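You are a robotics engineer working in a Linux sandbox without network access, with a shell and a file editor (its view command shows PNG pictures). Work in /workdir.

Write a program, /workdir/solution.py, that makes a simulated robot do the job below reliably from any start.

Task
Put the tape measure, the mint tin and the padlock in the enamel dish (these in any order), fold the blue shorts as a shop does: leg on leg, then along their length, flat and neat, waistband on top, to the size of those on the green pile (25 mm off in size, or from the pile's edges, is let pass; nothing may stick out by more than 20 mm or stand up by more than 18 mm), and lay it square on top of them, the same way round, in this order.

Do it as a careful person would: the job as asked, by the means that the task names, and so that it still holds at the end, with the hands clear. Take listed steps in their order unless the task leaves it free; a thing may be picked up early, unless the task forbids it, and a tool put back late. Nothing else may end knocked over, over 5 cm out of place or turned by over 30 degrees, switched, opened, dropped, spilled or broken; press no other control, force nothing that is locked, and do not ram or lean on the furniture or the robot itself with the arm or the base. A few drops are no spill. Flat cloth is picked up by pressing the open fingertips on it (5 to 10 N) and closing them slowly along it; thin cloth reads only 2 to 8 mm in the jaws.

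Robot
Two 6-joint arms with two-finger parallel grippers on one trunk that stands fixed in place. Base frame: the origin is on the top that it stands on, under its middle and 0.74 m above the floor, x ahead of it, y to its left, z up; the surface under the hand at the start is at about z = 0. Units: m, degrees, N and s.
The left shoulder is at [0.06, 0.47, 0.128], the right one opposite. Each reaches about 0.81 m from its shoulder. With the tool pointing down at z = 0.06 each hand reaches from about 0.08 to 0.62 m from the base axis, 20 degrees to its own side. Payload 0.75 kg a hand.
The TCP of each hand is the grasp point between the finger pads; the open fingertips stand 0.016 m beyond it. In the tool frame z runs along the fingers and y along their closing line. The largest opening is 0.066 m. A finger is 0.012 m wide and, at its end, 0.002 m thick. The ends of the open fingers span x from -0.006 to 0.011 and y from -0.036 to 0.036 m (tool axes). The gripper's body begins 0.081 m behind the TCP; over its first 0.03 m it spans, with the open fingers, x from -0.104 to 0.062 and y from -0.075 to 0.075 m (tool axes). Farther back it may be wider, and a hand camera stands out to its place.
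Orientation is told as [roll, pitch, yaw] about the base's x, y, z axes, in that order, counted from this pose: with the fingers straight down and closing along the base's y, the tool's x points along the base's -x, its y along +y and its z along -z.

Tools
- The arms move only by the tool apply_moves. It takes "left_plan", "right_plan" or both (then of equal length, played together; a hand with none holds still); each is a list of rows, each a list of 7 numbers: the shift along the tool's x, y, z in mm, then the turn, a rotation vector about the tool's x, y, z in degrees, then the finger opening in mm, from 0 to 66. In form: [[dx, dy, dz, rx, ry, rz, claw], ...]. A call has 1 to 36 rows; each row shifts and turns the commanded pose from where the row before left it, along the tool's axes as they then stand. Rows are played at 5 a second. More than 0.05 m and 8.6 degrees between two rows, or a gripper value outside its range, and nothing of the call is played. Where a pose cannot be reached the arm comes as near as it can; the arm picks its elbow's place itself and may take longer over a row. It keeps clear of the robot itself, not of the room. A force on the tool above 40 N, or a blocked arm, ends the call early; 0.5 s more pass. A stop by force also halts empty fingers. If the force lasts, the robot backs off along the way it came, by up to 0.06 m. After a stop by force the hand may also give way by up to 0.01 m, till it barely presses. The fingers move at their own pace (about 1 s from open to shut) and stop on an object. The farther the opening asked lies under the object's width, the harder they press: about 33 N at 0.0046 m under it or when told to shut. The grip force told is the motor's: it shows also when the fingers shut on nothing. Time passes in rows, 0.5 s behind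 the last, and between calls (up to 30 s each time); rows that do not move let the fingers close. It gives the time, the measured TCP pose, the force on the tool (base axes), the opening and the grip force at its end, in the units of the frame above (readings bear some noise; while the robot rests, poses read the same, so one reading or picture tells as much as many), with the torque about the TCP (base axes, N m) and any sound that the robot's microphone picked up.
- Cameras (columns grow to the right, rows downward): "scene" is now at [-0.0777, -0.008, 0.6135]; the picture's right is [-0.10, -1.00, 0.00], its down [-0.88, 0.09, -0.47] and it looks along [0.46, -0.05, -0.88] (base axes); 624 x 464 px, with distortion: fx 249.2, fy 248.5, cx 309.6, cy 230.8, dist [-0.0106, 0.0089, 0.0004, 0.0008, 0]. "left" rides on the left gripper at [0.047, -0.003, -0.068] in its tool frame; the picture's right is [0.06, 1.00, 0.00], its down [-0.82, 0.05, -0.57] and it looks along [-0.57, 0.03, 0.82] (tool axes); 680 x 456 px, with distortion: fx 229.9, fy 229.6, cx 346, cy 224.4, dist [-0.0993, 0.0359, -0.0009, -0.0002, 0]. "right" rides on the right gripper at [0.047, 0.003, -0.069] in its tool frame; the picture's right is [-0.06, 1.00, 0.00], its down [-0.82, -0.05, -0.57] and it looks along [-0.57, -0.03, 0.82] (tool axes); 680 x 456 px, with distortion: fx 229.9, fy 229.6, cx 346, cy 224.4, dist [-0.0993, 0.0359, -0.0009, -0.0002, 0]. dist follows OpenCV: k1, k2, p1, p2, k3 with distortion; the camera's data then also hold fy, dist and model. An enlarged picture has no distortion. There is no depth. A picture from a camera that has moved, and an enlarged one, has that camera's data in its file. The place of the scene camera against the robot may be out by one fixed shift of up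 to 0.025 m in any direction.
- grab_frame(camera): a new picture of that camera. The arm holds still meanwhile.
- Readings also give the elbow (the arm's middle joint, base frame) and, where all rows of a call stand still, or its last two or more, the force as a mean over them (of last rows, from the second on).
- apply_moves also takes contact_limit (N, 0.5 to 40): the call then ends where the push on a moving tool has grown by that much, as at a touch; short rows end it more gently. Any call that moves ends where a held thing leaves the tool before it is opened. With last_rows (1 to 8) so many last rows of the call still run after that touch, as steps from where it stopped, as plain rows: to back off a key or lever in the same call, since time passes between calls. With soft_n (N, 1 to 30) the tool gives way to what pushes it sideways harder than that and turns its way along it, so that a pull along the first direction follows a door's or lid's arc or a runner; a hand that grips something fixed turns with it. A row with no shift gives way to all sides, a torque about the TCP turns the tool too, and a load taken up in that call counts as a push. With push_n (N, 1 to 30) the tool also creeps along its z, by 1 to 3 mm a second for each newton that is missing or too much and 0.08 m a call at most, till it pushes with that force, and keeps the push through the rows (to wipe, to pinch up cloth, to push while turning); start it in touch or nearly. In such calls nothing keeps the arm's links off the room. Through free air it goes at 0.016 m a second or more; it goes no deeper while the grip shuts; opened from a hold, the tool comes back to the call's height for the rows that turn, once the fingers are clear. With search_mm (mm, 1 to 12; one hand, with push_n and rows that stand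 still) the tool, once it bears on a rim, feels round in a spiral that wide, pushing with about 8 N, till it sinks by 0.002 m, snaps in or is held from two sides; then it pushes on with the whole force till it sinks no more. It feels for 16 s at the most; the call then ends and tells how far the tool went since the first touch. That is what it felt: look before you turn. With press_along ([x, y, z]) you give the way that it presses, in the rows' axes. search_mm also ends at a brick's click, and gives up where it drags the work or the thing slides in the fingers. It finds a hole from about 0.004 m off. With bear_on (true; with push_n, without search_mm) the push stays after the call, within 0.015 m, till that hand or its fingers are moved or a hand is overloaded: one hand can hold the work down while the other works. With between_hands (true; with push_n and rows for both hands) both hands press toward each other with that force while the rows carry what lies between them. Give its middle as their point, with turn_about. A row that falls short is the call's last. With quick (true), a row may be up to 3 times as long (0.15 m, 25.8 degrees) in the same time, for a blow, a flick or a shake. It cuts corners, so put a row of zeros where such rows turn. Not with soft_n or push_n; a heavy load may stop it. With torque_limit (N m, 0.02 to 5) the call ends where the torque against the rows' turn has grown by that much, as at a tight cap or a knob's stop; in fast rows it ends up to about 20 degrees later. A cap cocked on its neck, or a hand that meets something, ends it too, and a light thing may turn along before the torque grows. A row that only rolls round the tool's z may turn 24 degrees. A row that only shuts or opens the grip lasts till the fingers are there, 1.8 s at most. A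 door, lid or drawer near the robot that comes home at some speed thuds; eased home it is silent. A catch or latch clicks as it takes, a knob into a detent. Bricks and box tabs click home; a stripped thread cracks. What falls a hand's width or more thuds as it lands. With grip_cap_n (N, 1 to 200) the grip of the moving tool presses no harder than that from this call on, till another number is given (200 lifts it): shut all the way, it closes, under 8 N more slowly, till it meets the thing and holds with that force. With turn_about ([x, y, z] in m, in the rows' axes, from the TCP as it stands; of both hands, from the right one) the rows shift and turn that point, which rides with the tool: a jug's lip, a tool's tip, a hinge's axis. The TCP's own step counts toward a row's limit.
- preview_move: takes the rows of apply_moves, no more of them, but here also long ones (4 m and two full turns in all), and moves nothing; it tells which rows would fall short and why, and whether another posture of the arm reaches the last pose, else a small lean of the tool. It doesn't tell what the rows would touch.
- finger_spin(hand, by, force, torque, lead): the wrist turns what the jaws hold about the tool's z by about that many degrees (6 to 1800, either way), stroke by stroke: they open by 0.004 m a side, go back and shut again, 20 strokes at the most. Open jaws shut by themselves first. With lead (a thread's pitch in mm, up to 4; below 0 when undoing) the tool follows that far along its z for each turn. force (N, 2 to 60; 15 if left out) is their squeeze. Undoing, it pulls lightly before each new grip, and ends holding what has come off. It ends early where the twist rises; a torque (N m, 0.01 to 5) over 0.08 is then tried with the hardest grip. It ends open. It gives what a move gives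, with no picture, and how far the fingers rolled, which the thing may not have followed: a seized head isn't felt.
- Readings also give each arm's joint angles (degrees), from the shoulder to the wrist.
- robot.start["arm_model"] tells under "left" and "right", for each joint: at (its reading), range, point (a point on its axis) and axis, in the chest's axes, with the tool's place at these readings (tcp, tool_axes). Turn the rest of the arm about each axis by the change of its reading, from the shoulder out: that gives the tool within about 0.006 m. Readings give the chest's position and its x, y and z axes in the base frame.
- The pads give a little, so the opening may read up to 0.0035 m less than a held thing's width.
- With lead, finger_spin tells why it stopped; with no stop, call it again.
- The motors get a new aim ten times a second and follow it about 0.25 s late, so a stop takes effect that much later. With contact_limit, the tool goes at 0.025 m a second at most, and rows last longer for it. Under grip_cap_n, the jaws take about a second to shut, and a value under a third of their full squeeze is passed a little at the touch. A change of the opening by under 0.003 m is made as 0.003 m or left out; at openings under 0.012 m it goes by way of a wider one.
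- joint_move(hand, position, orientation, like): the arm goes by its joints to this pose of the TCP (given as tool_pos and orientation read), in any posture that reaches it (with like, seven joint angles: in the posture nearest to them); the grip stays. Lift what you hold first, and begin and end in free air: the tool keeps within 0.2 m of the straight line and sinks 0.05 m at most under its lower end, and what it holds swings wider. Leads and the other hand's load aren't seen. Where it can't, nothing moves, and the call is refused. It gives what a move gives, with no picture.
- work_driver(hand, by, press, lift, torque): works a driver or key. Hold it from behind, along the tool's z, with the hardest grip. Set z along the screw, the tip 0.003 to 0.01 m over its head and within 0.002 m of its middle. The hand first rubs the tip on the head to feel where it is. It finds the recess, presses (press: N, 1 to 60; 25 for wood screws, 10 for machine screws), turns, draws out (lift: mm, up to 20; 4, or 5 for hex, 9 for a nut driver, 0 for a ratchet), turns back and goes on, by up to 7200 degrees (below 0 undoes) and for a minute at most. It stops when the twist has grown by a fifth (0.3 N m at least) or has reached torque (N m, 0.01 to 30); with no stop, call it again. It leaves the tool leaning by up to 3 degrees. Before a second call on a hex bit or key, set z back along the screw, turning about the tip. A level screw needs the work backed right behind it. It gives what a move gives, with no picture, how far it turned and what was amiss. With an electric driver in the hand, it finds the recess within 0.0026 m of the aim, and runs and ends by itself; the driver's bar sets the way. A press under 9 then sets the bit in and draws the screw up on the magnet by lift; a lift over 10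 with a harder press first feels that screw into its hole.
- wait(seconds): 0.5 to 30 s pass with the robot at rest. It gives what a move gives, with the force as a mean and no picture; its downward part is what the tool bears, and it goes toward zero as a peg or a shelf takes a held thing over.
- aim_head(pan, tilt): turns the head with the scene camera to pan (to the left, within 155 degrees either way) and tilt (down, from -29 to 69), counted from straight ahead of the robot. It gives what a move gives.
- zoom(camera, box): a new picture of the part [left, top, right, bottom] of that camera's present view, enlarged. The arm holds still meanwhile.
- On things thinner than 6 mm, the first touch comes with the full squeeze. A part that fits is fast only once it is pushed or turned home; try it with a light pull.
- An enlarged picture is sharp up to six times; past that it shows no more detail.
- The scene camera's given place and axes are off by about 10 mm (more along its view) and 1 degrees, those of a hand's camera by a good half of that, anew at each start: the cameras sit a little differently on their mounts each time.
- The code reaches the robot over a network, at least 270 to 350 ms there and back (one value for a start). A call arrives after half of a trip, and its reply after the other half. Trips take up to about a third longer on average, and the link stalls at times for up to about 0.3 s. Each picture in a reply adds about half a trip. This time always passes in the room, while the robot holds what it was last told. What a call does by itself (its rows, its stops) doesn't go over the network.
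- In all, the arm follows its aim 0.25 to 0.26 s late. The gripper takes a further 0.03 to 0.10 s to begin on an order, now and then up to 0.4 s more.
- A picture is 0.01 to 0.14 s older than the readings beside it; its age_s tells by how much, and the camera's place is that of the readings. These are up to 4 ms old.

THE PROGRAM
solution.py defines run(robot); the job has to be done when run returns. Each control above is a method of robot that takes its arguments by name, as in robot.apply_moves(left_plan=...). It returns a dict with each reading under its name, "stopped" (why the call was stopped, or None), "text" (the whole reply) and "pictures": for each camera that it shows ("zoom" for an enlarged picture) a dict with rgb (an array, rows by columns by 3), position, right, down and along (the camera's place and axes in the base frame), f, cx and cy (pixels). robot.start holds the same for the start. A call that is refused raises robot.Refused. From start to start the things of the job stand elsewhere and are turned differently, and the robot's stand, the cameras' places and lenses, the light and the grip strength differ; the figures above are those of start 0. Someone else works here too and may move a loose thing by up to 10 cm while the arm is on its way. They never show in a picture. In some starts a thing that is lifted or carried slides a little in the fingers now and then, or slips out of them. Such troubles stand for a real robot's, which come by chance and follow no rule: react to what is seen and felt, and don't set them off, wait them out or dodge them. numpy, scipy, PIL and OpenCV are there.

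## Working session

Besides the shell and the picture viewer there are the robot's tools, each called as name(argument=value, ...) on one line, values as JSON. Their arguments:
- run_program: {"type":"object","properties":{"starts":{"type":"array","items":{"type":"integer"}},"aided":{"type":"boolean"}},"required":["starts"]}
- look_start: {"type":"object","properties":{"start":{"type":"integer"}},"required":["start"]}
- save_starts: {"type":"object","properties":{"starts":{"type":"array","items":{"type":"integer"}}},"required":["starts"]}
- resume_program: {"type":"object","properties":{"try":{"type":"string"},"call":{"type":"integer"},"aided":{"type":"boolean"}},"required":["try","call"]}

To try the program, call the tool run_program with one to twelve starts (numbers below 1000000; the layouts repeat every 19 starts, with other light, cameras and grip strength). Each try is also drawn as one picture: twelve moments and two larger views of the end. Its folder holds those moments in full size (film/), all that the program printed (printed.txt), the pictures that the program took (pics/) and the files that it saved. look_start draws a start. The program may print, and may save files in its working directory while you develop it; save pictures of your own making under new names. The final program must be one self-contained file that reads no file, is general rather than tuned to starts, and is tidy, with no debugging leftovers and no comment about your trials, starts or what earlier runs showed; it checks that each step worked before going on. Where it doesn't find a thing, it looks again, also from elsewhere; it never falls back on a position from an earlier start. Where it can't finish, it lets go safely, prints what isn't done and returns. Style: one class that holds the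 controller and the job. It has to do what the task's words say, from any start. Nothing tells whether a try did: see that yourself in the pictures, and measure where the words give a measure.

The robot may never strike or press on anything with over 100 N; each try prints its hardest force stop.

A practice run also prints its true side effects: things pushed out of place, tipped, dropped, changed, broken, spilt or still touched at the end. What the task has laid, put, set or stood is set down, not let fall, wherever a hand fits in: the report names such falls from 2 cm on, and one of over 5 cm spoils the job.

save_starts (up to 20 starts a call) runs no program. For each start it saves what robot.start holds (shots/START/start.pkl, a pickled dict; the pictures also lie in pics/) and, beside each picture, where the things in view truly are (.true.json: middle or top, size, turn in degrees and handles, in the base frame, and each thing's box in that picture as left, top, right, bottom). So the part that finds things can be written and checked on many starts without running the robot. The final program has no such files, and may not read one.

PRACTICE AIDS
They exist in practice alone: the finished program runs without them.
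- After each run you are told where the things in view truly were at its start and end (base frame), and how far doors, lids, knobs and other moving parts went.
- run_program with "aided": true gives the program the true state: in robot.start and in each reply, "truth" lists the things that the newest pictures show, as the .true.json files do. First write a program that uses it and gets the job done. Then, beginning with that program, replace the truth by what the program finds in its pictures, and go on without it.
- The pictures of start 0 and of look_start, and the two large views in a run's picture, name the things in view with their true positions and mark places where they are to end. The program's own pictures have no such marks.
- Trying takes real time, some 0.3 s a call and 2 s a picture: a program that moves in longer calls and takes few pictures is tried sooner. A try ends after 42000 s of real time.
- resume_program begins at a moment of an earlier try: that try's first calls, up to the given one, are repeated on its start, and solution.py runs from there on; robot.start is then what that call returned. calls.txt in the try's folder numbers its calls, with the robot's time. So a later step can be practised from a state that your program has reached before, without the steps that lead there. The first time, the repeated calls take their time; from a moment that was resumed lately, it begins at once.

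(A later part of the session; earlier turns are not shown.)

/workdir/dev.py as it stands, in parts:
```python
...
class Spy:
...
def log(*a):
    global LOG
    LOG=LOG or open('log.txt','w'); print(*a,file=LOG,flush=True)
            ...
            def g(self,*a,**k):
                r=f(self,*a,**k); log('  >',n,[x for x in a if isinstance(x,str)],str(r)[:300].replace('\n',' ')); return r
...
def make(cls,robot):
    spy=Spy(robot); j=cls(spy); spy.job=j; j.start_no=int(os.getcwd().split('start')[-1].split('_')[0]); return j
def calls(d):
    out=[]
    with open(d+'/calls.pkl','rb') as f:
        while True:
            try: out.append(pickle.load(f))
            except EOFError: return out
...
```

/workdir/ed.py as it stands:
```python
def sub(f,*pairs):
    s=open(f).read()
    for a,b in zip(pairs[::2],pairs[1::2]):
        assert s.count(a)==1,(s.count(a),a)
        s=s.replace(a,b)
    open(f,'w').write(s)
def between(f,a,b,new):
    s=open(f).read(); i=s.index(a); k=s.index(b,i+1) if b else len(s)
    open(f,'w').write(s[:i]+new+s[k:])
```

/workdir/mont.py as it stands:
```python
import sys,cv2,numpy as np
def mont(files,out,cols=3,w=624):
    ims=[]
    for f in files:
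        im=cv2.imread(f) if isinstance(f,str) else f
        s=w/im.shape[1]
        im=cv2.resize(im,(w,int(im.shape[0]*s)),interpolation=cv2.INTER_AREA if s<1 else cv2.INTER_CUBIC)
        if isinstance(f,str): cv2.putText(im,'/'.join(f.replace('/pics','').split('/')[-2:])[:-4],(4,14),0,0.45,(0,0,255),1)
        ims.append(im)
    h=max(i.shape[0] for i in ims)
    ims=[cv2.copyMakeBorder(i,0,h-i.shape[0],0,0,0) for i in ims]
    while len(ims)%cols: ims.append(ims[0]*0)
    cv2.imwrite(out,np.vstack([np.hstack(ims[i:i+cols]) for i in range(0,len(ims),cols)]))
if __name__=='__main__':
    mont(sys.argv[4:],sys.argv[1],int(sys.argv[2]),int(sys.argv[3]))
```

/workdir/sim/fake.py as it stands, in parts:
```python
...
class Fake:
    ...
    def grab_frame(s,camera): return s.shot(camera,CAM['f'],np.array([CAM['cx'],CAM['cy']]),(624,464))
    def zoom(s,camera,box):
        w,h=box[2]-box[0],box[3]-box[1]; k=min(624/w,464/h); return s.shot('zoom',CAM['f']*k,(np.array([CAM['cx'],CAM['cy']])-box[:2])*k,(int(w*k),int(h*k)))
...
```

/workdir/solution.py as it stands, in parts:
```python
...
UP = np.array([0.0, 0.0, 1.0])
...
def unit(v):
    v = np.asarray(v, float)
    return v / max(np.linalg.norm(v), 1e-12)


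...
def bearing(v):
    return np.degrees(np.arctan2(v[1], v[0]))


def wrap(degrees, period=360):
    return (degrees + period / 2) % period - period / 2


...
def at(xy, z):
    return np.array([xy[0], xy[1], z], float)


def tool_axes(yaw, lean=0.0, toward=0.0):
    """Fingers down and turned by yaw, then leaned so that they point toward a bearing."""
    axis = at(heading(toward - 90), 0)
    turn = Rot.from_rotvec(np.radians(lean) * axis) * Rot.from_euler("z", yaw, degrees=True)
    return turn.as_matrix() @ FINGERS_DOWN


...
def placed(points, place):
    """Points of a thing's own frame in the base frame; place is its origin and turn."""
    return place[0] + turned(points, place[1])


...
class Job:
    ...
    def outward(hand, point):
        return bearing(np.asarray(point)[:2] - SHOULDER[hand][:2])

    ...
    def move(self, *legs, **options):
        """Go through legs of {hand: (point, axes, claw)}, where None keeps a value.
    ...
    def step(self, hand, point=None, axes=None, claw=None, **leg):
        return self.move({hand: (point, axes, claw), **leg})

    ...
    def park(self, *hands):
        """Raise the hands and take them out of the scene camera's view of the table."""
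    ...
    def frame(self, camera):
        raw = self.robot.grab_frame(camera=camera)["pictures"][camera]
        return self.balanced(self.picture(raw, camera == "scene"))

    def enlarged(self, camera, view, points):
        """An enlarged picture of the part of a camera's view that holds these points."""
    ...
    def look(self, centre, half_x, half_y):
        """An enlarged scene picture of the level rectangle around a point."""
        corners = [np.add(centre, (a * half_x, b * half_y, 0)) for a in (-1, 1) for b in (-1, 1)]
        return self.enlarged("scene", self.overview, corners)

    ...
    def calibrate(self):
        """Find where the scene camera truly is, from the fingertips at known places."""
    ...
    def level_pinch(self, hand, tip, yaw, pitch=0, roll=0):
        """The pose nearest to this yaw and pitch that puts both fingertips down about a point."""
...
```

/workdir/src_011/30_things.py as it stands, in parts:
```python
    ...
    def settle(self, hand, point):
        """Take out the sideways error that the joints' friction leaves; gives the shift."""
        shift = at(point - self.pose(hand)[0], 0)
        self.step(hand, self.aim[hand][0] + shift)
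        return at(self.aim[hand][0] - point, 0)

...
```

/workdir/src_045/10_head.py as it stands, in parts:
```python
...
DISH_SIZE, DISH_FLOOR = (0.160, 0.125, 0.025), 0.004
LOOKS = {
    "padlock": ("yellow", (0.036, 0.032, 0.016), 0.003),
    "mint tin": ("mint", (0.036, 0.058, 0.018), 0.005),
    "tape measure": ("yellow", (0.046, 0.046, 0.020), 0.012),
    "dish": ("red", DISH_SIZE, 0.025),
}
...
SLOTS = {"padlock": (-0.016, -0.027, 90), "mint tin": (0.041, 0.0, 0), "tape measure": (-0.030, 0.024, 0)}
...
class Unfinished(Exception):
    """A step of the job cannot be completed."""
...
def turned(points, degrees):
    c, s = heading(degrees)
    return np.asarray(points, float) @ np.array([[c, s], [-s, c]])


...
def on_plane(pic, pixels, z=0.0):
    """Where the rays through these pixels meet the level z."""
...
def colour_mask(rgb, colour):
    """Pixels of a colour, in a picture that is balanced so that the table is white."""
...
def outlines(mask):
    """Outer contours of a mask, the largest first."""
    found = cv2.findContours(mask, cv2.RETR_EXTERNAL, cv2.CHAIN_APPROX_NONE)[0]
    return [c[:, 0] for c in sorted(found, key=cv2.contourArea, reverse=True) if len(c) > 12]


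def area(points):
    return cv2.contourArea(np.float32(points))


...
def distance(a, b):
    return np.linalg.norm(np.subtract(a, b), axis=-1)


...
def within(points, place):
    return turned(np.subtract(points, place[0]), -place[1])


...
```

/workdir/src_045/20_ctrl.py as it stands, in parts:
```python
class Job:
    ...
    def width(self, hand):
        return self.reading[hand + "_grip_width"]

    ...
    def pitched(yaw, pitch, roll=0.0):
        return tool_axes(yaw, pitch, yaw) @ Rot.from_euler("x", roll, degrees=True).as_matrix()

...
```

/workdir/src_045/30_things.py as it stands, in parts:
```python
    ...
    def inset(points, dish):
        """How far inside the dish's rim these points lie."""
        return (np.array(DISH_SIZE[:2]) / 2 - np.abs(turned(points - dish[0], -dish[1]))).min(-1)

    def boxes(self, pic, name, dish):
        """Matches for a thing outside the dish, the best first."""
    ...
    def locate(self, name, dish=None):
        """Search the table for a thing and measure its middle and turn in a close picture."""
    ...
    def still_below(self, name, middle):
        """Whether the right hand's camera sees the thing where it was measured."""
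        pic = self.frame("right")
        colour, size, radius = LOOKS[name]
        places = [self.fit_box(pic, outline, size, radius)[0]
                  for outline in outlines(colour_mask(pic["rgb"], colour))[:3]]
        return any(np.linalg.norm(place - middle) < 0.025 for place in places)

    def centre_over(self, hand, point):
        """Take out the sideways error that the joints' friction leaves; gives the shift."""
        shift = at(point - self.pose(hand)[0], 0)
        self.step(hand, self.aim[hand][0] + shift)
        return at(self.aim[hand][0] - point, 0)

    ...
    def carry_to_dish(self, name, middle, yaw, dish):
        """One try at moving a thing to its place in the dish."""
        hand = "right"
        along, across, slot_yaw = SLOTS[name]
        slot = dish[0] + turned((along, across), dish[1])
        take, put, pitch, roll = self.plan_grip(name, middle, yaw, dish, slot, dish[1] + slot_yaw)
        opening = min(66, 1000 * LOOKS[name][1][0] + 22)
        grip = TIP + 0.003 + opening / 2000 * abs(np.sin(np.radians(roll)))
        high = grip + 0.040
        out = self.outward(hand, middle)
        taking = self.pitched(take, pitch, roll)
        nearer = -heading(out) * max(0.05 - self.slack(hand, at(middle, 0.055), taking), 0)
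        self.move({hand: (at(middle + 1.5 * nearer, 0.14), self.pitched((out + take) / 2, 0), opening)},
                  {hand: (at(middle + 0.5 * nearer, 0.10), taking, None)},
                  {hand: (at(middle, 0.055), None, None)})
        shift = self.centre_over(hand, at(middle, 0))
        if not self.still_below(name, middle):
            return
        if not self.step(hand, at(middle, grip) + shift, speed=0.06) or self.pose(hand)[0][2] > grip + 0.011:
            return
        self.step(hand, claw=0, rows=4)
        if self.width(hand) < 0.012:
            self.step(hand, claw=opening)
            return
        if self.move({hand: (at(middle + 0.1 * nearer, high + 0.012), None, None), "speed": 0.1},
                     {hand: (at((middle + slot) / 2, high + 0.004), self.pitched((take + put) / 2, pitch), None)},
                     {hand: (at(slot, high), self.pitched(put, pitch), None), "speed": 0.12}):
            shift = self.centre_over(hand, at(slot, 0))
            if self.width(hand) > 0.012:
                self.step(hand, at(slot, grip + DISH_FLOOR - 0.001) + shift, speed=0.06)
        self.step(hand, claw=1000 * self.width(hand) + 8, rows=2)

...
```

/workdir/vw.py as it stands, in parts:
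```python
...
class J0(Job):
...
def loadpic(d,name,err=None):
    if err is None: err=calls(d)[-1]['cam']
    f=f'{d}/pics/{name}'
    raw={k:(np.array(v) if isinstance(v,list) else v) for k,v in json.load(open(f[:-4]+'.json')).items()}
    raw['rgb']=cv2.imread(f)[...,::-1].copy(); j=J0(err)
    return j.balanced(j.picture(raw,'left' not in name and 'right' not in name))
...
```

```bash
cd /workdir && cat vw.py | head -30; cat t_corn.py | head -20; cat lab12.py
```

```text
"""dev: load a run's picture with its calibration, top views"""
import json,cv2,numpy as np,glob
from dev import *
class J0(Job):
    def __init__(s,err): s.camera_error=err
def loadpic(d,name,err=None):
    if err is None: err=calls(d)[-1]['cam']
    f=f'{d}/pics/{name}'
    raw={k:(np.array(v) if isinstance(v,list) else v) for k,v in json.load(open(f[:-4]+'.json')).items()}
    raw['rgb']=cv2.imread(f)[...,::-1].copy(); j=J0(err)
    return j.balanced(j.picture(raw,'left' not in name and 'right' not in name))
def top(pic,x0,x1,y0,y1,res=.001,z=0,grid=.1,gain=1):
    xs=np.arange(x1,x0,-res); ys=np.arange(y1,y0,-res); X,Y=np.meshgrid(xs,ys,indexing='ij')
    u=project(pic,np.c_[X.ravel(),Y.ravel(),np.full(X.size,z)]).reshape(*X.shape,2).astype(np.float32)
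    im=cv2.remap(pic['raw']['rgb'][...,::-1].copy(),u[...,0],u[...,1],cv2.INTER_CUBIC)
    im=np.clip(im*float(gain),0,255).astype(np.uint8)
    if grid:
        for x in np.arange(np.ceil(x0/grid)*grid,x1,grid):
            r=int(round((x1-x)/res)); cv2.putText(im,f'{x:.2f}',(0,r),0,.4,(0,0,255))
            for y in np.arange(np.ceil(y0/grid)*grid,y1,grid):
                c=int(round((y1-y)/res)); cv2.drawMarker(im,(c,r),(0,0,255),0,7)
        for y in np.arange(np.ceil(y0/grid)*grid,y1,grid): cv2.putText(im,f'{y:.2f}',(int((y1-y)/res),len(xs)-4),0,.4,(0,0,255))
    return im
"""t_corn.py DIR#CALL[@z] ...: top views with the found outline, true corners and the pile template"""
import sys
from dev import *
from vw import loadpic,top
from mont import mont
def state(d,n):
    c=[c for c in calls('runs/'+d) if c['n']==n][0]; j=Job.__new__(Job); vars(j).update(c['state']); j.reading=c['reply']
    pic=loadpic('runs/'+d,c['pic'],c['cam']); j.overview=pic
    return j,c,pic
if __name__=='__main__':
  ims=[]
  for a in sys.argv[1:]:
    b,z=(a+'@0').split('@')[:2]; d,n=b.split('#'); j,c,pic=state(d,int(n)); edge=j.edge_in(pic)
    t=[t for t in c['reply'].get('truth',[]) if 'blue' in t['name']]
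    y1=(edge[:,1].max()+edge[:,1].min())/2+.35
    im=top(pic,.1,.65,y1-.7,y1,z=float(z),gain=1.3); px=lambda p:(int((y1-p[1])*1000),int((.65-p[0])*1000))
    cv2.polylines(im,[np.array([px(p) for p in placed(FOLDED,j.pile)])],True,(0,255,0),1)
    for p in (t[0]['corners'] if t else []): cv2.circle(im,px(p),5,(0,0,255),1)
    for p in (t[0]['own_corners']+[t[0]['neck']] if t else []): cv2.circle(im,px(p),3,(0,255,255),-1)
    cv2.putText(im,a,(4,40),0,.6,(0,0,255),2); ims.append(im)
import sys; sys.path.insert(0,'/workdir')
from dev import *
from sol041 import Dev,Stop
class Lab(Dev):
    def sky(s,hand,tip,yaw,target,half=.2,pitch=40,park=True):
        a=s.pitched(yaw,pitch); tip=np.array(tip); p=tip-TIP*a[:,2]
        s.move(*s.leaving([hand]),{hand:(at(p,max(p[2]+.06,.12)),a,66)},{hand:(p,a,66)})
        s.settle({hand:tip})
        pic=s.frame(hand)
        side=at(heading(yaw+90),0)*half
        px=project(pic,[np.array(target)+k*side for k in(-1,1)]); c=px.mean(0); w=abs(px[0,0]-px[1,0])/2
        box=np.clip([c[0]-w,c[1]-.6*w,c[0]+w,c[1]+.6*w],0,[679,455,679,455])
        s.robot.zoom(camera=hand,box=[int(v) for v in box]); log('== sky')
        if park: s.park(hand)
    def views(s,more=True):
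        m=at(placed(PILE_MIDDLE,s.pile),.04)
        t=placed((.139,-.32),s.pile)
        s.sky('right',at(t,.017),s.pile[1]+90,m,.23,pitch=27,park=not more)
        if more:
            s.sky('right',(.34,.06,.06),88,m,.26,pitch=30,park=False)
            s.sky('right',(.50,.02,.06),105,m,.26,pitch=35)
def go(robot,d,n,cls=Lab):
    j=resume(cls,robot,d,n)
    try: j.views()
    except Exception: log(traceback.format_exc()); print(traceback.format_exc()[-300:])
def rub(s,u,v,du,dv,n=5,claw=0,yaw=None):
    a=at(placed((u,v),s.pile),PILE_TOP+.02); b=at(placed((u+du,v+dv),s.pile),PILE_TOP+.02)
    point,axes=s.level_pinch('left',a,s.pile[1] if yaw is None else s.pile[1]+yaw)
    s.move(*s.leaving(['left']),{'left':(point+.06*UP,axes,claw)},{'left':(point,None,None),'speed':.14})
    s.move({'left':(None,None,None),'rows':2},{'left':(point+b-a,None,None),'rows':4},push_n=n,press_along=(-UP@axes).tolist())
    s.aim['left']=s.pose('left')[0],axes; s.claw['left']=max(claw,1)
    s.park('left'); log('== rub',u,v,du,dv,n); s.overhang()
Lab.rub=rub
def go2(robot,d,n,ops):
    j=resume(Lab,robot,d,n)
    try:
        for op in ops: j.rub(*op)
        j.views(False)
    except Exception: log(traceback.format_exc()); print(traceback.format_exc()[-300:])
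```

```bash
cd /workdir && tail -45 runs/045_start221/calls.txt | awk '{printf "%s:%s ",$1,$4}'; echo; tail -45 runs/045_start214/calls.txt | awk '{printf "%s:%s ",$1,$4}'; export OMP_NUM_THREADS=1
cat > t_rim.py <<'E'
import glob,sys,json
from dev import *
from vw import J0,loadpic
def rounded(points,dish):
    return .025-distance(np.maximum(abs(within(points,dish))-(np.array(DISH_SIZE[:2])/2-.025),0),0)
for d in sorted(sum([glob.glob(f'runs/{a}_*') for a in sys.argv[1:]],[])):
    fs=sorted(glob.glob(d+'/pics/*zoom.png'),key=lambda f:int(f.split('/')[-1].split('_')[0])); j=J0(np.zeros(6)); j.far_edge=.7
    pic=loadpic(d,fs[-1].split('/')[-1],np.zeros(6)); b=j.boxes(pic,'dish',None)
    if not b: print(d,'none'); continue
    dish=b[0][:2]; out=[]
    for colour in ('yellow','mint'):
        for o in outlines(colour_mask(pic['rgb'],colour)):
            s=on_plane(pic,o,.025)
            if j.inset(s.mean(0),dish)>0 and area(s)>2e-4: out.append(f"{colour[0]} {1000*j.inset(s,dish).min():.0f}/{1000*rounded(s,dish).min():.0f}")
    print(d[5:],*out)
E
python3 t_rim.py 045 044 041
```

```text
176:apply_moves 177:apply_moves 178:apply_moves 179:apply_moves 180:apply_moves 181:zoom 182:apply_moves 183:apply_moves 184:apply_moves 185:joint_move 186:joint_move 187:apply_moves 188:apply_moves 189:apply_moves 190:apply_moves 191:apply_moves 192:apply_moves 193:apply_moves 194:apply_moves 195:apply_moves 196:apply_moves 197:apply_moves 198:apply_moves 199:apply_moves 200:joint_move 201:zoom 202:apply_moves 203:apply_moves 204:grab_frame 205:zoom 206:apply_moves 207:joint_move 208:apply_moves 209:joint_move 210:joint_move 211:zoom 212:apply_moves 213:apply_moves 214:apply_moves 215:joint_move 216:zoom 217:zoom 218:zoom 219:zoom 220:zoom 
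349:zoom 350:apply_moves 351:apply_moves 352:apply_moves 353:joint_move 354:joint_move 355:apply_moves 356:apply_moves 357:apply_moves 358:apply_moves 359:apply_moves 360:apply_moves 361:apply_moves 362:apply_moves 363:apply_moves 364:apply_moves 365:apply_moves 366:apply_moves 367:apply_moves 368:joint_move 369:zoom 370:apply_moves 371:apply_moves 372:grab_frame 373:zoom 374:apply_moves 375:joint_move 376:apply_moves 377:joint_move 378:joint_move 379:zoom 380:apply_moves 381:apply_moves 382:apply_moves 383:joint_move 384:zoom 385:apply_moves 386:apply_moves 387:apply_moves 388:joint_move 389:zoom 390:zoom 391:zoom 392:zoom 393:zoom 041_start187 y 1/1 m 23/23
041_start188 y -1/-1 m 23/23
041_start189 y -2/-3 m 22/22
041_start190 y -2/-4 m 23/23
041_start191 y -2/-2 m 24/24
041_start192 y -2/-3 y 15/15 m 19/19
041_start193 y -2/-3 m 24/24
041_start194 y 1/1 m 24/24
041_start195 y -2/-3 m 25/25
041_start196 y -1/-1 m 22/22
041_start197 y -2/-2 m 18/18
041_start198 y -4/-4 m 21/21
044_start199 y 0/0 y 6/6 m 27/25
044_start200 y 0/-1 m 25/25
044_start201 y -1/-1 m 21/21
044_start202 y 0/0 y 1/1 m 25/25
044_start203 y -1/-1 y 23/23 m 22/22
044_start204 y 0/-0 m 25/25
044_start205 y 6/6 m 26/25
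044_start206 y -3/-3 m 23/23
044_start207 y -2/-4 m 21/21
044_start208 y -2/-2 m 23/23
044_start209 y -1/-1 m 24/24
044_start210 y 2/2 m 26/25
045_start211 y -3/-4 y 19/19 m -8/-10
045_start212 y -1/-1 m 26/25
045_start213 y 7/7 m 23/23
045_start214 y -1/-1 m 24/24
045_start215 y -0/-1 m 24/24
045_start216 y -4/-4 m 15/15
045_start217 y 8/8 m 25/25
045_start218 y 1/1 y 4/4 m 28/25
045_start219 y -3/-5 m 21/21
045_start220 y -1/-2 m 22/22
045_start221 y -2/-2 y 4/4 m 25/25
045_start222 y -1/-1 y 21/21 m 22/22
```

```bash
cd /workdir && export OMP_NUM_THREADS=1; cat t_last.py | head -20; cat > t_sk3.py <<'E'
import sys,glob
from dev import *
from vw import J0,loadpic
for line in open(f'ends{sys.argv[1]}.txt'):
    s,*v=line.split(); v=np.array(v,float); g=v[15:18]; d=f'runs/{sys.argv[1]}_start{s}'
    P=(g[:2]-turned((.139,.1585),g[2]-90),g[2]-90)
    fs=sorted(glob.glob(d+'/pics/*zoom.png'),key=lambda f:int(f.split('/')[-1].split('_')[0]))
    pic=loadpic(d,fs[-4].split('/')[-1],np.zeros(6)); low=within(on_plane(pic,outlines(colour_mask(pic['rgb'],'blue'))[0],.038),P); low-=low.min(0)
    r=[low[abs(low[:,0]-u)<.008,1].min() for u in (.025,.045,.08,.12,.16,.20,.23)]
    print(s,np.round(1000*np.array(r)),'%.1f'%np.degrees((r[5]-r[1])/.155))
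E
python3 t_sk3.py 045; python3 t_last.py 045 211 221 214 213
```

```text
"""t_last.py RUN starts..: the program's top view of the packet before its last side view"""
import sys,glob,cv2
from mont import mont
ims=[]
for s in sys.argv[2:]:
    fs=sorted(glob.glob(f'runs/{sys.argv[1]}_start{s}/pics/*.png'),key=lambda f:int(f.split('/')[-1].split('_')[0])); k=max(i for i,f in enumerate(fs) if f.endswith('right.png'))
    im=cv2.imread(fs[k-1]); im=cv2.resize(im,(620,int(620*im.shape[0]/im.shape[1]))); cv2.putText(im,s,(4,30),0,1,(0,0,255),2); ims.append(im)
mont(ims,'v/a.png',4,490)
211 [24. 22. 16. 12.  9.  7.  1.] -5.4
212 [1. 1. 0. 0. 1. 2. 2.] 0.2
213 [ 3.  4.  4.  7.  8. 11.  9.] 2.3
214 [ 0.  3.  6.  5.  7. 12. 12.] 3.0
215 [ 0.  2.  5.  7. 10. 14. 18.] 4.4
216 [ 0.  1.  4.  6.  8. 12. 15.] 4.1
217 [8. 7. 2. 1. 1. 2. 3.] -2.0
218 [15. 12.  9.  6.  6.  7.  6.] -1.8
219 [2. 0. 1. 4. 8. 9. 9.] 3.3
220 [ 0.  0.  3.  6. 10. 10. 10.] 3.7
221 [2. 2. 0. 1. 1. 4. 4.] 0.7
222 [15. 12.  7.  3.  2.  0.  1.] -4.5
```

View /workdir/v/a.png

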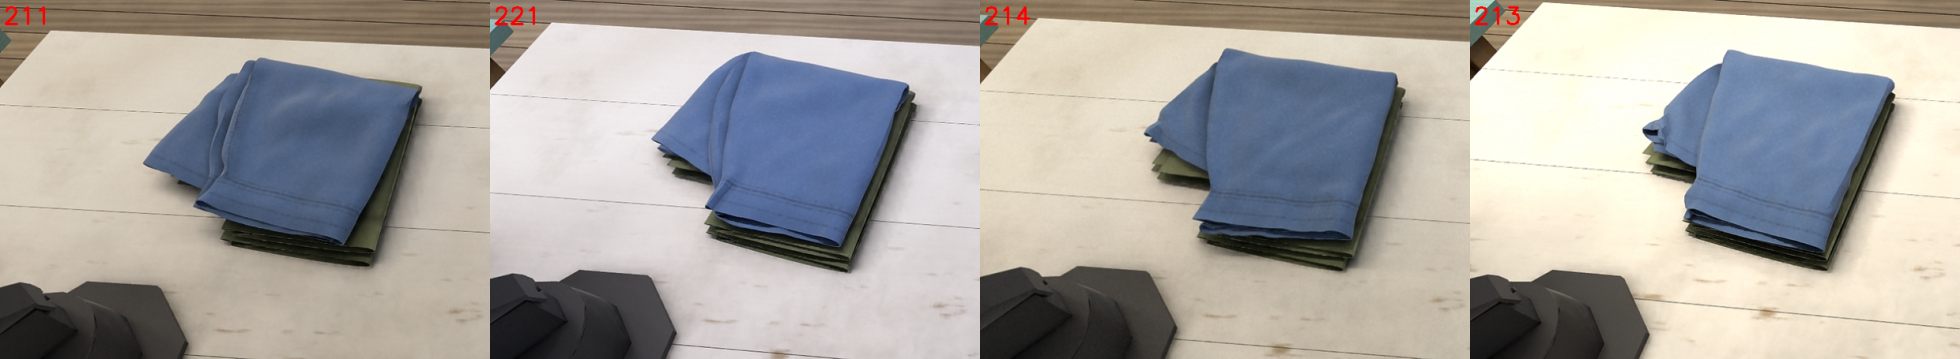

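```bash
cd /workdir && cat > e46.py <<'E'
from ed import *
between('src/30_things.py','    def inspect_dish(','    def still_below(','''    def sweep_in(self, spot, middle):
        """Stroke over the dish's rim at a spot, so that what lies on it there slides in."""
        hand, way = "right", unit(middle - spot)
        start, end = (at(spot + run * way, DISH_SIZE[2] + 0.010) for run in (-0.025, 0.035))
        out = self.outward(hand, spot)
        point, axes = self.level_pinch(hand, start, out + wrap(bearing(way) - out, 180))
        if self.move({hand: (point + 0.07 * UP, axes, 16)}, {hand: (point + 0.01 * UP, None, None), "speed": 0.1}):
            self.settle({hand: start})
            self.settle({hand: end}, speed=0.04)
        self.park(hand)

    def inspect_dish(self, last_yaw):
        """Clear the dish's rim; gives its middle and turn, and the area that each colour covers in it."""
        for sweeps_left in (2, 1, 0):
            middle, yaw = self.locate("dish")
            dish = middle, last_yaw + wrap(yaw - last_yaw, 180)
            pic = self.look(at(middle, 0), 0.12, 0.12)
            covered, on_rim = {}, []
            for colour in ("yellow", "mint"):
                shapes = [on_plane(pic, outline, DISH_SIZE[2]) for outline in outlines(colour_mask(pic["rgb"], colour))]
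                shapes = [s for s in shapes if self.inset(s.mean(0), dish) > 0.005 and area(s) > 0.0002]
                covered[colour] = sum(map(area, shapes))
                on_rim += [s[self.inset(s, dish) < 0].mean(0) for s in shapes if self.inset(s, dish).min() < -0.006]
            if not (on_rim and sweeps_left):
                return dish, covered
            self.sweep_in(on_rim[0], middle)

''')
E
python3 e46.py; sh build.sh
cat > lab13.py <<'E'
import sys; sys.path.insert(0,'/workdir')
from dev import *
from sol044 import Dev
def rim(robot):
    j=make(Dev,robot); j.calibrate(); log(j.inspect_dish(0)); log(j.robot.truth)
def left(robot):
    j=make(Dev,robot); j.frame('scene')
    g=max([t for t in j.reading.get('truth',[])+robot.grab_frame(camera='scene')['truth'] if 'green' in t['name']],key=lambda t:t['centre'][2])
    j.pile=(np.array(g['centre'][:2])-turned((.139,.1585),g['yaw']-90),g['yaw']-90); log(j.pile)
    window=[at(placed(p,j.pile),z) for p in product((0.0,0.33),(0.20,0.38)) for z in (0,.05)]
    j.enlarged('left',j.frame('left'),window)
    for u,v,z,yaw in [(0,.41,.20,0),(-.05,.43,.18,-15),(.12,.50,.16,-60)]:
        j.step('left',at(placed((u,v),j.pile),z),tool_axes(j.pile[1]+yaw),66)
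        j.enlarged('left',j.frame('left'),window)
E
cp solution.py solution_045.py
echo "from lab13 import *
run=rim" | sed '1i import sys; sys.path.insert(0,"/workdir")' > solution.py; cat solution.py
```

```text
import sys; sys.path.insert(0,"/workdir")
from lab13 import *
run=rim
```

resume_program(try="045_start211", call=48, aided=true)

```text
start 211: the program ran to its end; ended at 100 s after 21 calls; force stops 0; side effects: none; picture: runs/046_start211/film.png
truly, at the start (base frame, m): tape measure middle [0.42, -0.392, 0.01], turned 71.0 degrees; pocket dish top [0.26, -0.31, 0.004], turned 90.0 degrees; mint tin middle [0.351, -0.167, 0.009], turned -123.0 degrees; padlock middle [0.514, -0.423, 0.008], turned -154.0 degrees; blue shorts middle [0.354, 0.136, 0.029], its own corners (two of the hem, then the upper outer ends) [[0.384, 0.046, 0.008], [0.453, 0.141, 0.001], [0.301, 0.192, 0.002], [0.329, 0.041, 0.005]], the middle of its top edge [0.243, 0.104, 0.002], 20% lying open; folded green shorts middle [0.366, 0.449, 0.024], turned 101.0 degrees; folded green shorts middle [0.369, 0.456, 0.008], turned 99.0 degrees; enamel dish middle [0.26, -0.31, 0.013], turned 90.0 degrees
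truly, at the end (base frame, m): tape measure middle [0.42, -0.392, 0.01], turned 71.0 degrees; pocket dish top [0.26, -0.31, 0.004], turned 90.0 degrees; mint tin middle [0.316, -0.278, 0.023], turned -91.0 degrees; padlock middle [0.23, -0.34, 0.012], turned 98.0 degrees; blue shorts middle [0.354, 0.136, 0.029], its own corners (two of the hem, then the upper outer ends) [[0.384, 0.046, 0.008], [0.453, 0.141, 0.001], [0.301, 0.192, 0.002], [0.329, 0.041, 0.005]], the middle of its top edge [0.243, 0.104, 0.002], 20% lying open; folded green shorts middle [0.366, 0.449, 0.024], turned 101.0 degrees; folded green shorts middle [0.369, 0.456, 0.008], turned 99.0 degrees; enamel dish middle [0.26, -0.31, 0.013], turned 90.0 degrees
```

```bash
cd /workdir; cut -c1-260 runs/046_start211/log.txt | tail -8; ls runs/046_start211/pics; python3 t_rim.py 046;  python3 - <<'E'
from dev import *
from vw import J0,loadpic
d='runs/046_start211'; c=calls(d)[-1]; print(c['cam']); j=J0(c['cam']); j.far_edge=.7
pic=loadpic(d,c['pic'],c['cam']); dish=j.boxes(pic,'dish',None)[0]; print(dish)
for o in outlines(colour_mask(pic['rgb'],'mint')):
    s=on_plane(pic,o,.025); print(j.inset(s.mean(0),dish),j.inset(s,dish).min(),area(s))
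E
```

```text
#15 91.5|19 park l p=[0.122 0.177 0.118] e=[  2.   7. -12.] F=[1.9, -0.7, -2.7] w=36.0 
#15 91.5|19 park r p=[ 0.127 -0.176  0.12 ] e=[  7.  -6. -10.] F=[0.8, 0.0, -2.4] w=36.0 
#18 calibrate 083_scene.png 
#19 locate 084_zoom.png 
#20 locate 085_zoom.png 
#21 inspect_dish 086_zoom.png 
((array([ 0.2595, -0.3062]), 0.0), {'yellow': 0.001220054862627995, 'mint': 0.0019406374286532468})
{'tape measure': {'name': 'tape measure', 'centre': [0.42, -0.392, 0.01], 'size': [0.049, 0.046, 0.02], 'yaw': 71.0, 'tilt': 0, 'foot_top_z': [0.0, 0.02]}, 'pocket dish': {'name': 'pocket dish', 'top': [0.26, -0.31, 0.004], 'size': [0.119, 0.154], 'yaw': 90.0}
063_scene.json
063_scene.png
065_zoom.json
065_zoom.png
066_zoom.json
066_zoom.png
069_zoom.json
069_zoom.png
070_zoom.json
070_zoom.png
073_zoom.json
073_zoom.png
074_zoom.json
074_zoom.png
076_zoom.json
076_zoom.png
077_zoom.json
077_zoom.png
083_scene.json
083_scene.png
084_zoom.json
084_zoom.png
085_zoom.json
085_zoom.png
086_zoom.json
086_zoom.png
046_start211 y 19/19 m -8/-10
[ 0.001  -0.0074 -0.032   0.0099  0.0019 -0.0234]
(array([ 0.2595, -0.3062]), 0, 0.014606630977635036)
0.024108935461707212 -0.002190588138311425 0.0019406374286532468
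```

```bash
cd /workdir && cp src_045/30_things.py src/30_things.py && cat > e46.py <<'E'
from ed import *
f='src/30_things.py'
between(f,'    def inspect_dish(','    def still_below(','''    def inspect_dish(self, last_yaw):
        """The dish's middle and turn, and the outlines of each colour in it."""
        middle, yaw = self.locate("dish")
        dish = middle, last_yaw + wrap(yaw - last_yaw, 180)
        pic = self.look(at(middle, 0), 0.12, 0.12)
        inside = {}
        for colour in ("yellow", "mint"):
            shapes = [on_plane(pic, outline, 0.020) for outline in outlines(colour_mask(pic["rgb"], colour))]
            inside[colour] = [s for s in shapes if self.inset(s.mean(0), dish) > 0.010]
        return dish, inside

''')
sub(f,'"""One try at moving a thing to its place in the dish."""','"""One try at moving a thing to its place in the dish; True if it slipped out on the way."""',
'''        if not self.still_below(name, middle):
            return
''','''        if not self.still_below(name, middle):
            return False
''','''grip + 0.011:
            return
''','''grip + 0.011:
            return False
''','''            self.step(hand, claw=opening)
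            return
''','''            self.step(hand, claw=opening)
            return False
''')
between(f,'        if self.move({hand: (at(middle + 0.1 * nearer',None,'''        held = self.move({hand: (at(middle + 0.1 * nearer, high + 0.012), None, None), "speed": 0.1},
                         {hand: (at((middle + slot) / 2, high + 0.004), self.pitched((take + put) / 2, pitch), None)},
                         {hand: (at(slot, high), self.pitched(put, pitch), None), "speed": 0.12})
        if held:
            shift = self.centre_over(hand, at(slot, 0))
            held = self.width(hand) > 0.012 and self.step(hand, at(slot, grip + DISH_FLOOR - 0.001) + shift, speed=0.06)
        self.step(hand, claw=1000 * self.width(hand) + 8, rows=2)
        return not held

    def sweep_in(self, shape, dish):
        """If a thing may have come to lie on the dish's rim, stroke over the rim there so that it slides in."""
        hand, touching = "right", shape[self.inset(shape, dish) < 0.006]
        if not len(touching) or area(shape) < 0.0004:
            return
        spot = touching.mean(0)
        way, out = unit(dish[0] - spot), self.outward(hand, spot)
        start, end = (at(spot + run * way, DISH_SIZE[2] + 0.010) for run in (-0.028, 0.032))
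        point, axes = self.level_pinch(hand, start, out + wrap(bearing(way) - out, 180))
        if self.move({hand: (point + 0.07 * UP, axes, 16)}, {hand: (point + 0.01 * UP, None, None), "speed": 0.1}):
            self.settle({hand: start})
            self.settle({hand: end}, speed=0.04)
        self.park(hand)

    def fill_dish(self):
        """Move each thing, again if need be, until it shows in the dish."""
        dish, inside = self.inspect_dish(0)
        for name in SLOTS:
            colour, size, _ = LOOKS[name]
            enough = sum(map(area, inside[colour])) + 0.6 * size[0] * size[1]
            for _ in range(6):
                slipped = self.carry_to_dish(name, *self.locate(name, dish), dish)
                self.park("right")
                if slipped:
                    dish, inside = self.inspect_dish(dish[1])
                    for shape in inside[colour]:
                        self.sweep_in(shape, dish)
                dish, inside = self.inspect_dish(dish[1])
                if sum(map(area, inside[colour])) > enough:
                    break
            else:
                raise Unfinished(f"the {name} could not be put in the dish")
        self.dish, self.filling = dish, inside

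    def check_dish(self):
        inside = self.inspect_dish(self.dish[1])[1]
        if any(sum(map(area, inside[colour])) < 0.75 * sum(map(area, full)) for colour, full in self.filling.items()):
            raise Unfinished("one of the things has left the dish")

''')
E
python3 e46.py; sh build.sh; python3 - <<'E'
from ed import *
sub('lab13.py',"log(j.inspect_dish(0)); log(j.robot.truth)","dish,inside=j.inspect_dish(0)\n    for s in inside['mint']: j.sweep_in(s,dish)\n    j.inspect_dish(0)")
E
```

```text
(no output)
```

resume_program(try="045_start211", call=48, aided=true)

```text
start 211: the program ran to its end; ended at 112 s after 29 calls; force stops 0; side effects: none; picture: runs/047_start211/film.png
truly, at the start (base frame, m): tape measure middle [0.42, -0.392, 0.01], turned 71.0 degrees; pocket dish top [0.26, -0.31, 0.004], turned 90.0 degrees; mint tin middle [0.351, -0.167, 0.009], turned -123.0 degrees; padlock middle [0.514, -0.423, 0.008], turned -154.0 degrees; blue shorts middle [0.354, 0.136, 0.029], its own corners (two of the hem, then the upper outer ends) [[0.384, 0.046, 0.008], [0.453, 0.141, 0.001], [0.301, 0.192, 0.002], [0.329, 0.041, 0.005]], the middle of its top edge [0.243, 0.104, 0.002], 20% lying open; folded green shorts middle [0.366, 0.449, 0.024], turned 101.0 degrees; folded green shorts middle [0.369, 0.456, 0.008], turned 99.0 degrees; enamel dish middle [0.26, -0.31, 0.013], turned 90.0 degrees
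truly, at the end (base frame, m): tape measure middle [0.42, -0.392, 0.01], turned 71.0 degrees; pocket dish top [0.26, -0.31, 0.004], turned 90.0 degrees; mint tin middle [0.312, -0.282, 0.013], turned -90.0 degrees; padlock middle [0.23, -0.34, 0.012], turned 98.0 degrees; blue shorts middle [0.354, 0.136, 0.029], its own corners (two of the hem, then the upper outer ends) [[0.384, 0.046, 0.008], [0.453, 0.141, 0.001], [0.301, 0.192, 0.002], [0.329, 0.041, 0.005]], the middle of its top edge [0.243, 0.104, 0.002], 20% lying open; folded green shorts middle [0.366, 0.449, 0.024], turned 101.0 degrees; folded green shorts middle [0.369, 0.456, 0.008], turned 99.0 degrees; enamel dish middle [0.26, -0.31, 0.013], turned 90.0 degrees
```

```bash
cd /workdir && grep -E "sweep|settle" runs/047_start211/log.txt | cut -c1-160; sed -i 's/run=rim/run=left/' solution.py
```

```text
#22 103.8|32 sweep_in r p=[ 0.356 -0.251  0.06 ] e=[-0. -1. -1.] F=[0.9, -0.1, 1.4] w=16.1 
#23 104.9|33 settle r p=[ 0.356 -0.25   0.05 ] e=[-0. -1. -1.] F=[0.0, -0.2, 2.2] w=16.1 
#24 107.3|35 settle r p=[ 0.304 -0.28   0.044] e=[-1. -2. -8.] F=[2.9, 0.7, 0.0] w=16.1 
```

resume_program(try="045_start221", call=200, aided=true)

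```text
start 221: the program crashed; ended at 386 s after 1 calls; force stops 0; side effects: line pairs was pushed out of place; picture: runs/048_start221/film.png
truly, at the start (base frame, m): tape measure middle [0.527, -0.387, 0.01], turned 129.0 degrees; pocket dish top [0.334, -0.347, 0.004], turned -180.0 degrees; mint tin middle [0.544, -0.277, 0.009], turned 85.0 degrees; padlock middle [0.386, -0.177, 0.008], turned 41.0 degrees; blue shorts middle [0.279, 0.11, 0.029], its own corners (two of the hem, then the upper outer ends) [[0.351, 0.048, 0.008], [0.362, 0.165, 0.001], [0.205, 0.131, 0.002], [0.307, 0.015, 0.005]], the middle of its top edge [0.201, 0.025, 0.002], 20% lying open; enamel dish middle [0.334, -0.347, 0.013], turned -180.0 degrees
truly, at the end (base frame, m): tape measure middle [0.362, -0.315, 0.014], turned 91.0 degrees; pocket dish top [0.334, -0.349, 0.004], turned -180.0 degrees; mint tin middle [0.336, -0.39, 0.013], turned 1.0 degrees; padlock middle [0.31, -0.321, 0.012], turned 0.0 degrees; blue shorts middle [0.362, 0.306, 0.042], its own corners (two of the hem, then the upper outer ends) [[0.32, 0.47, 0.033], [0.348, 0.505, 0.016], [0.224, 0.343, 0.037], [0.233, 0.37, 0.05]], the middle of its top edge [0.199, 0.195, 0.047], 31% lying open; enamel dish middle [0.334, -0.349, 0.013], turned -180.0 degrees; folded green shorts middle [0.35, 0.327, 0.024], turned 83.0 degrees; folded green shorts middle [0.358, 0.326, 0.008], turned 80.0 degrees
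Traceback (most recent call last):
  File "/workdir/lab13.py", line 9, in left
    j=make(Dev,robot); j.frame('scene')
                       ~~~~~~~^^^^^^^^^
  File "/workdir/job.py", line 400, in frame
    raw = self.robot.grab_frame(camera=camera)["pictures"][camera]
          ~~~~~~~~~~~~~~~~~~~~~^^^^^^^^^^^^^^^
  File "/workdir/dev.py", line 17, in call
    who=[f.name for f in traceback.extract_stack() if f.filename.endswith(('job.py','solution.py')) and f.name not in('move','play','step','look','frame','enlarged')][-1]
        ~~~~~~~~~~~~~~~~~~~~~~~~~~~~~~~~~~~~~~~~~~~~~~~~~~~~~~~~~~~~~~~~~~~~~~~~~~~~~~~~~~~~~~~~~~~~~~~~~~~~~~~~~~~~~~~~~~~~~~~~~~~~~~~~~~~~~~~~~~~~~~~~~~~~~~~~~~~~~~^^^^
IndexError: list index out of range
```

```bash
cd /workdir && python3 - <<'E'
from ed import *
sub('dev.py',"who=[f.name for f in traceback.extract_stack() if f.filename.endswith(('job.py','solution.py')) and f.name not in('move','play','step','look','frame','enlarged')][-1]","who=(['lab']+[f.name for f in traceback.extract_stack() if f.filename.endswith(('job.py','solution.py')) and f.name not in('move','play','step','look','frame','enlarged')])[-1]")
sub('src/30_things.py',"start, end = (at(spot + run * way, DISH_SIZE[2] + 0.010) for run in (-0.028, 0.032))","start, end = at(spot - 0.028 * way, DISH_SIZE[2] + 0.010), at(spot + 0.032 * way, DISH_SIZE[2] + 0.013)")
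E
sh build.sh
```

```text
(no output)
```

resume_program(try="045_start221", call=200, aided=true)

```text
start 221: the program ran to its end; ended at 396 s after 13 calls; force stops 0; side effects: line pairs was pushed out of place; picture: runs/049_start221/film.png
truly, at the start (base frame, m): tape measure middle [0.527, -0.387, 0.01], turned 129.0 degrees; pocket dish top [0.334, -0.347, 0.004], turned -180.0 degrees; mint tin middle [0.544, -0.277, 0.009], turned 85.0 degrees; padlock middle [0.386, -0.177, 0.008], turned 41.0 degrees; blue shorts middle [0.279, 0.11, 0.029], its own corners (two of the hem, then the upper outer ends) [[0.351, 0.048, 0.008], [0.362, 0.165, 0.001], [0.205, 0.131, 0.002], [0.307, 0.015, 0.005]], the middle of its top edge [0.201, 0.025, 0.002], 20% lying open; enamel dish middle [0.334, -0.347, 0.013], turned -180.0 degrees
truly, at the end (base frame, m): tape measure middle [0.362, -0.315, 0.014], turned 91.0 degrees; pocket dish top [0.334, -0.349, 0.004], turned -180.0 degrees; mint tin middle [0.336, -0.39, 0.013], turned 1.0 degrees; padlock middle [0.31, -0.321, 0.012], turned 0.0 degrees; blue shorts middle [0.362, 0.306, 0.042], its own corners (two of the hem, then the upper outer ends) [[0.32, 0.47, 0.033], [0.348, 0.505, 0.016], [0.224, 0.343, 0.037], [0.233, 0.37, 0.05]], the middle of its top edge [0.199, 0.195, 0.047], 31% lying open; enamel dish middle [0.334, -0.349, 0.013], turned -180.0 degrees; folded green shorts middle [0.35, 0.327, 0.024], turned 83.0 degrees; folded green shorts middle [0.358, 0.326, 0.008], turned 80.0 degrees
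```

```bash
cd /workdir; ls runs/049_start221/pics/*.png | xargs -n1 basename | tr '\n' ' '; p=runs/049_start221/pics; python3 mont.py v/a.png 4 450 $(ls $p/*left.png | grep -v 000_) $(ls $p/*zoom.png)
```

```text
241_scene.png 242_scene.png 243_left.png 244_zoom.png 246_left.png 247_zoom.png 249_left.png 250_zoom.png 252_left.png 253_zoom.png 
```

View /workdir/v/a.png

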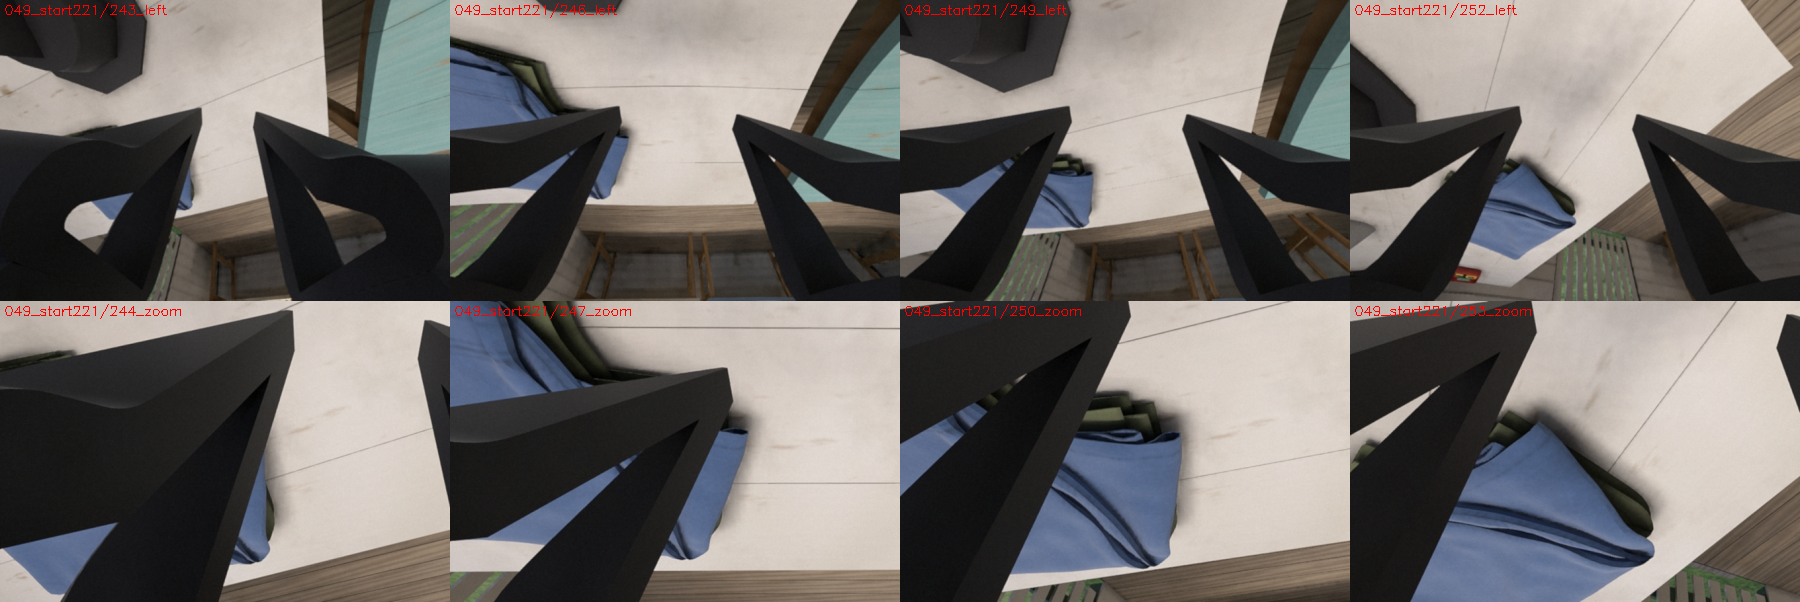

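```bash
cd /workdir && python3 - <<'E'
from ed import *
sub('lab13.py',"    j.enlarged('left',j.frame('left'),window)\n    for u,v,z,yaw in [(0,.41,.20,0),(-.05,.43,.18,-15),(.12,.50,.16,-60)]:","    for u,v,z,yaw in [(0,.32,.16,0),(-.02,.32,.14,0),(.02,.32,.12,0)]:",
"        j.enlarged('left',j.frame('left'),window)","""        pic=j.enlarged('left',j.frame('left'),window)
        log([within(on_plane(pic,np.vstack(outlines(colour_mask(pic['rgb'],c))),.02),j.pile)[:,1].max() for c in('blue','olive')])""",
"(0.0,0.33),(0.20,0.38)","(0.03,0.28),(0.25,0.38)")
E
```

```text
(no output)
```

resume_program(try="045_start221", call=200, aided=true)

```text
start 221: the program ran to its end; ended at 394 s after 11 calls; force stops 0; side effects: line pairs was pushed out of place; picture: runs/050_start221/film.png
truly, at the start (base frame, m): tape measure middle [0.527, -0.387, 0.01], turned 129.0 degrees; pocket dish top [0.334, -0.347, 0.004], turned -180.0 degrees; mint tin middle [0.544, -0.277, 0.009], turned 85.0 degrees; padlock middle [0.386, -0.177, 0.008], turned 41.0 degrees; blue shorts middle [0.279, 0.11, 0.029], its own corners (two of the hem, then the upper outer ends) [[0.351, 0.048, 0.008], [0.362, 0.165, 0.001], [0.205, 0.131, 0.002], [0.307, 0.015, 0.005]], the middle of its top edge [0.201, 0.025, 0.002], 20% lying open; enamel dish middle [0.334, -0.347, 0.013], turned -180.0 degrees
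truly, at the end (base frame, m): tape measure middle [0.362, -0.315, 0.014], turned 91.0 degrees; pocket dish top [0.334, -0.349, 0.004], turned -180.0 degrees; mint tin middle [0.336, -0.39, 0.013], turned 1.0 degrees; padlock middle [0.31, -0.321, 0.012], turned 0.0 degrees; blue shorts middle [0.362, 0.306, 0.042], its own corners (two of the hem, then the upper outer ends) [[0.32, 0.47, 0.033], [0.348, 0.505, 0.016], [0.224, 0.343, 0.037], [0.233, 0.37, 0.05]], the middle of its top edge [0.199, 0.195, 0.047], 31% lying open; folded green shorts middle [0.35, 0.327, 0.024], turned 83.0 degrees; folded green shorts middle [0.358, 0.326, 0.008], turned 80.0 degrees; enamel dish middle [0.334, -0.349, 0.013], turned -180.0 degrees
```

```bash
cd /workdir && cut -c1-200 runs/050_start221/log.txt; p=runs/050_start221/pics; python3 mont.py v/a.png 3 500 $(ls $p/*left.png | grep -v 000_) $(ls $p/*zoom.png)
```

```text
#1 lab 241_scene.png ([[0.32, 0.47, 0.033], [0.348, 0.505, 0.016], [0.224, 0.343, 0.037], [0.233, 0.37, 0.05]], [0.199, 0.195, 0.047], 0.31, 0.062)
(array([0.1927, 0.1866]), -7.0)
#2 387.9|3 lab l p=[0.228 0.504 0.159] e=[-3.  0. -1.] F=[2.9, 0.0, 1.7] w=65.9 
#3 lab 244_left.png ([[0.32, 0.47, 0.033], [0.348, 0.505, 0.016], [0.224, 0.343, 0.037], [0.233, 0.37, 0.05]], [0.199, 0.195, 0.047], 0.31, 0.062)
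#4 lab 245_zoom.png ([[0.32, 0.47, 0.033], [0.348, 0.505, 0.016], [0.224, 0.343, 0.037], [0.233, 0.37, 0.05]], [0.199, 0.195, 0.047], 0.31, 0.062)
[0.32263511615640983, 0.3025806537837288]
#5 390.0|7 lab l p=[0.21  0.504 0.142] e=[-2. -3.  2.] F=[2.0, -1.0, 1.5] w=65.9 
#6 lab 247_left.png ([[0.32, 0.47, 0.033], [0.348, 0.505, 0.016], [0.224, 0.343, 0.037], [0.233, 0.37, 0.05]], [0.199, 0.195, 0.047], 0.31, 0.062)
#7 lab 248_zoom.png ([[0.32, 0.47, 0.033], [0.348, 0.505, 0.016], [0.224, 0.343, 0.037], [0.233, 0.37, 0.05]], [0.199, 0.195, 0.047], 0.31, 0.062)
[0.3213059473452771, 0.3013103577169153]
#8 392.3|10 lab l p=[0.241 0.502 0.117] e=[-11.   1.  -3.] F=[-2.5, 0.2, -1.7] w=65.9 
#9 lab 250_left.png ([[0.32, 0.47, 0.033], [0.348, 0.505, 0.016], [0.224, 0.343, 0.037], [0.233, 0.37, 0.05]], [0.199, 0.195, 0.047], 0.31, 0.062)
#10 lab 251_zoom.png ([[0.32, 0.47, 0.033], [0.348, 0.505, 0.016], [0.224, 0.343, 0.037], [0.233, 0.37, 0.05]], [0.199, 0.195, 0.047], 0.31, 0.062)
[0.3236350398618787, 0.3037717043120084]
```

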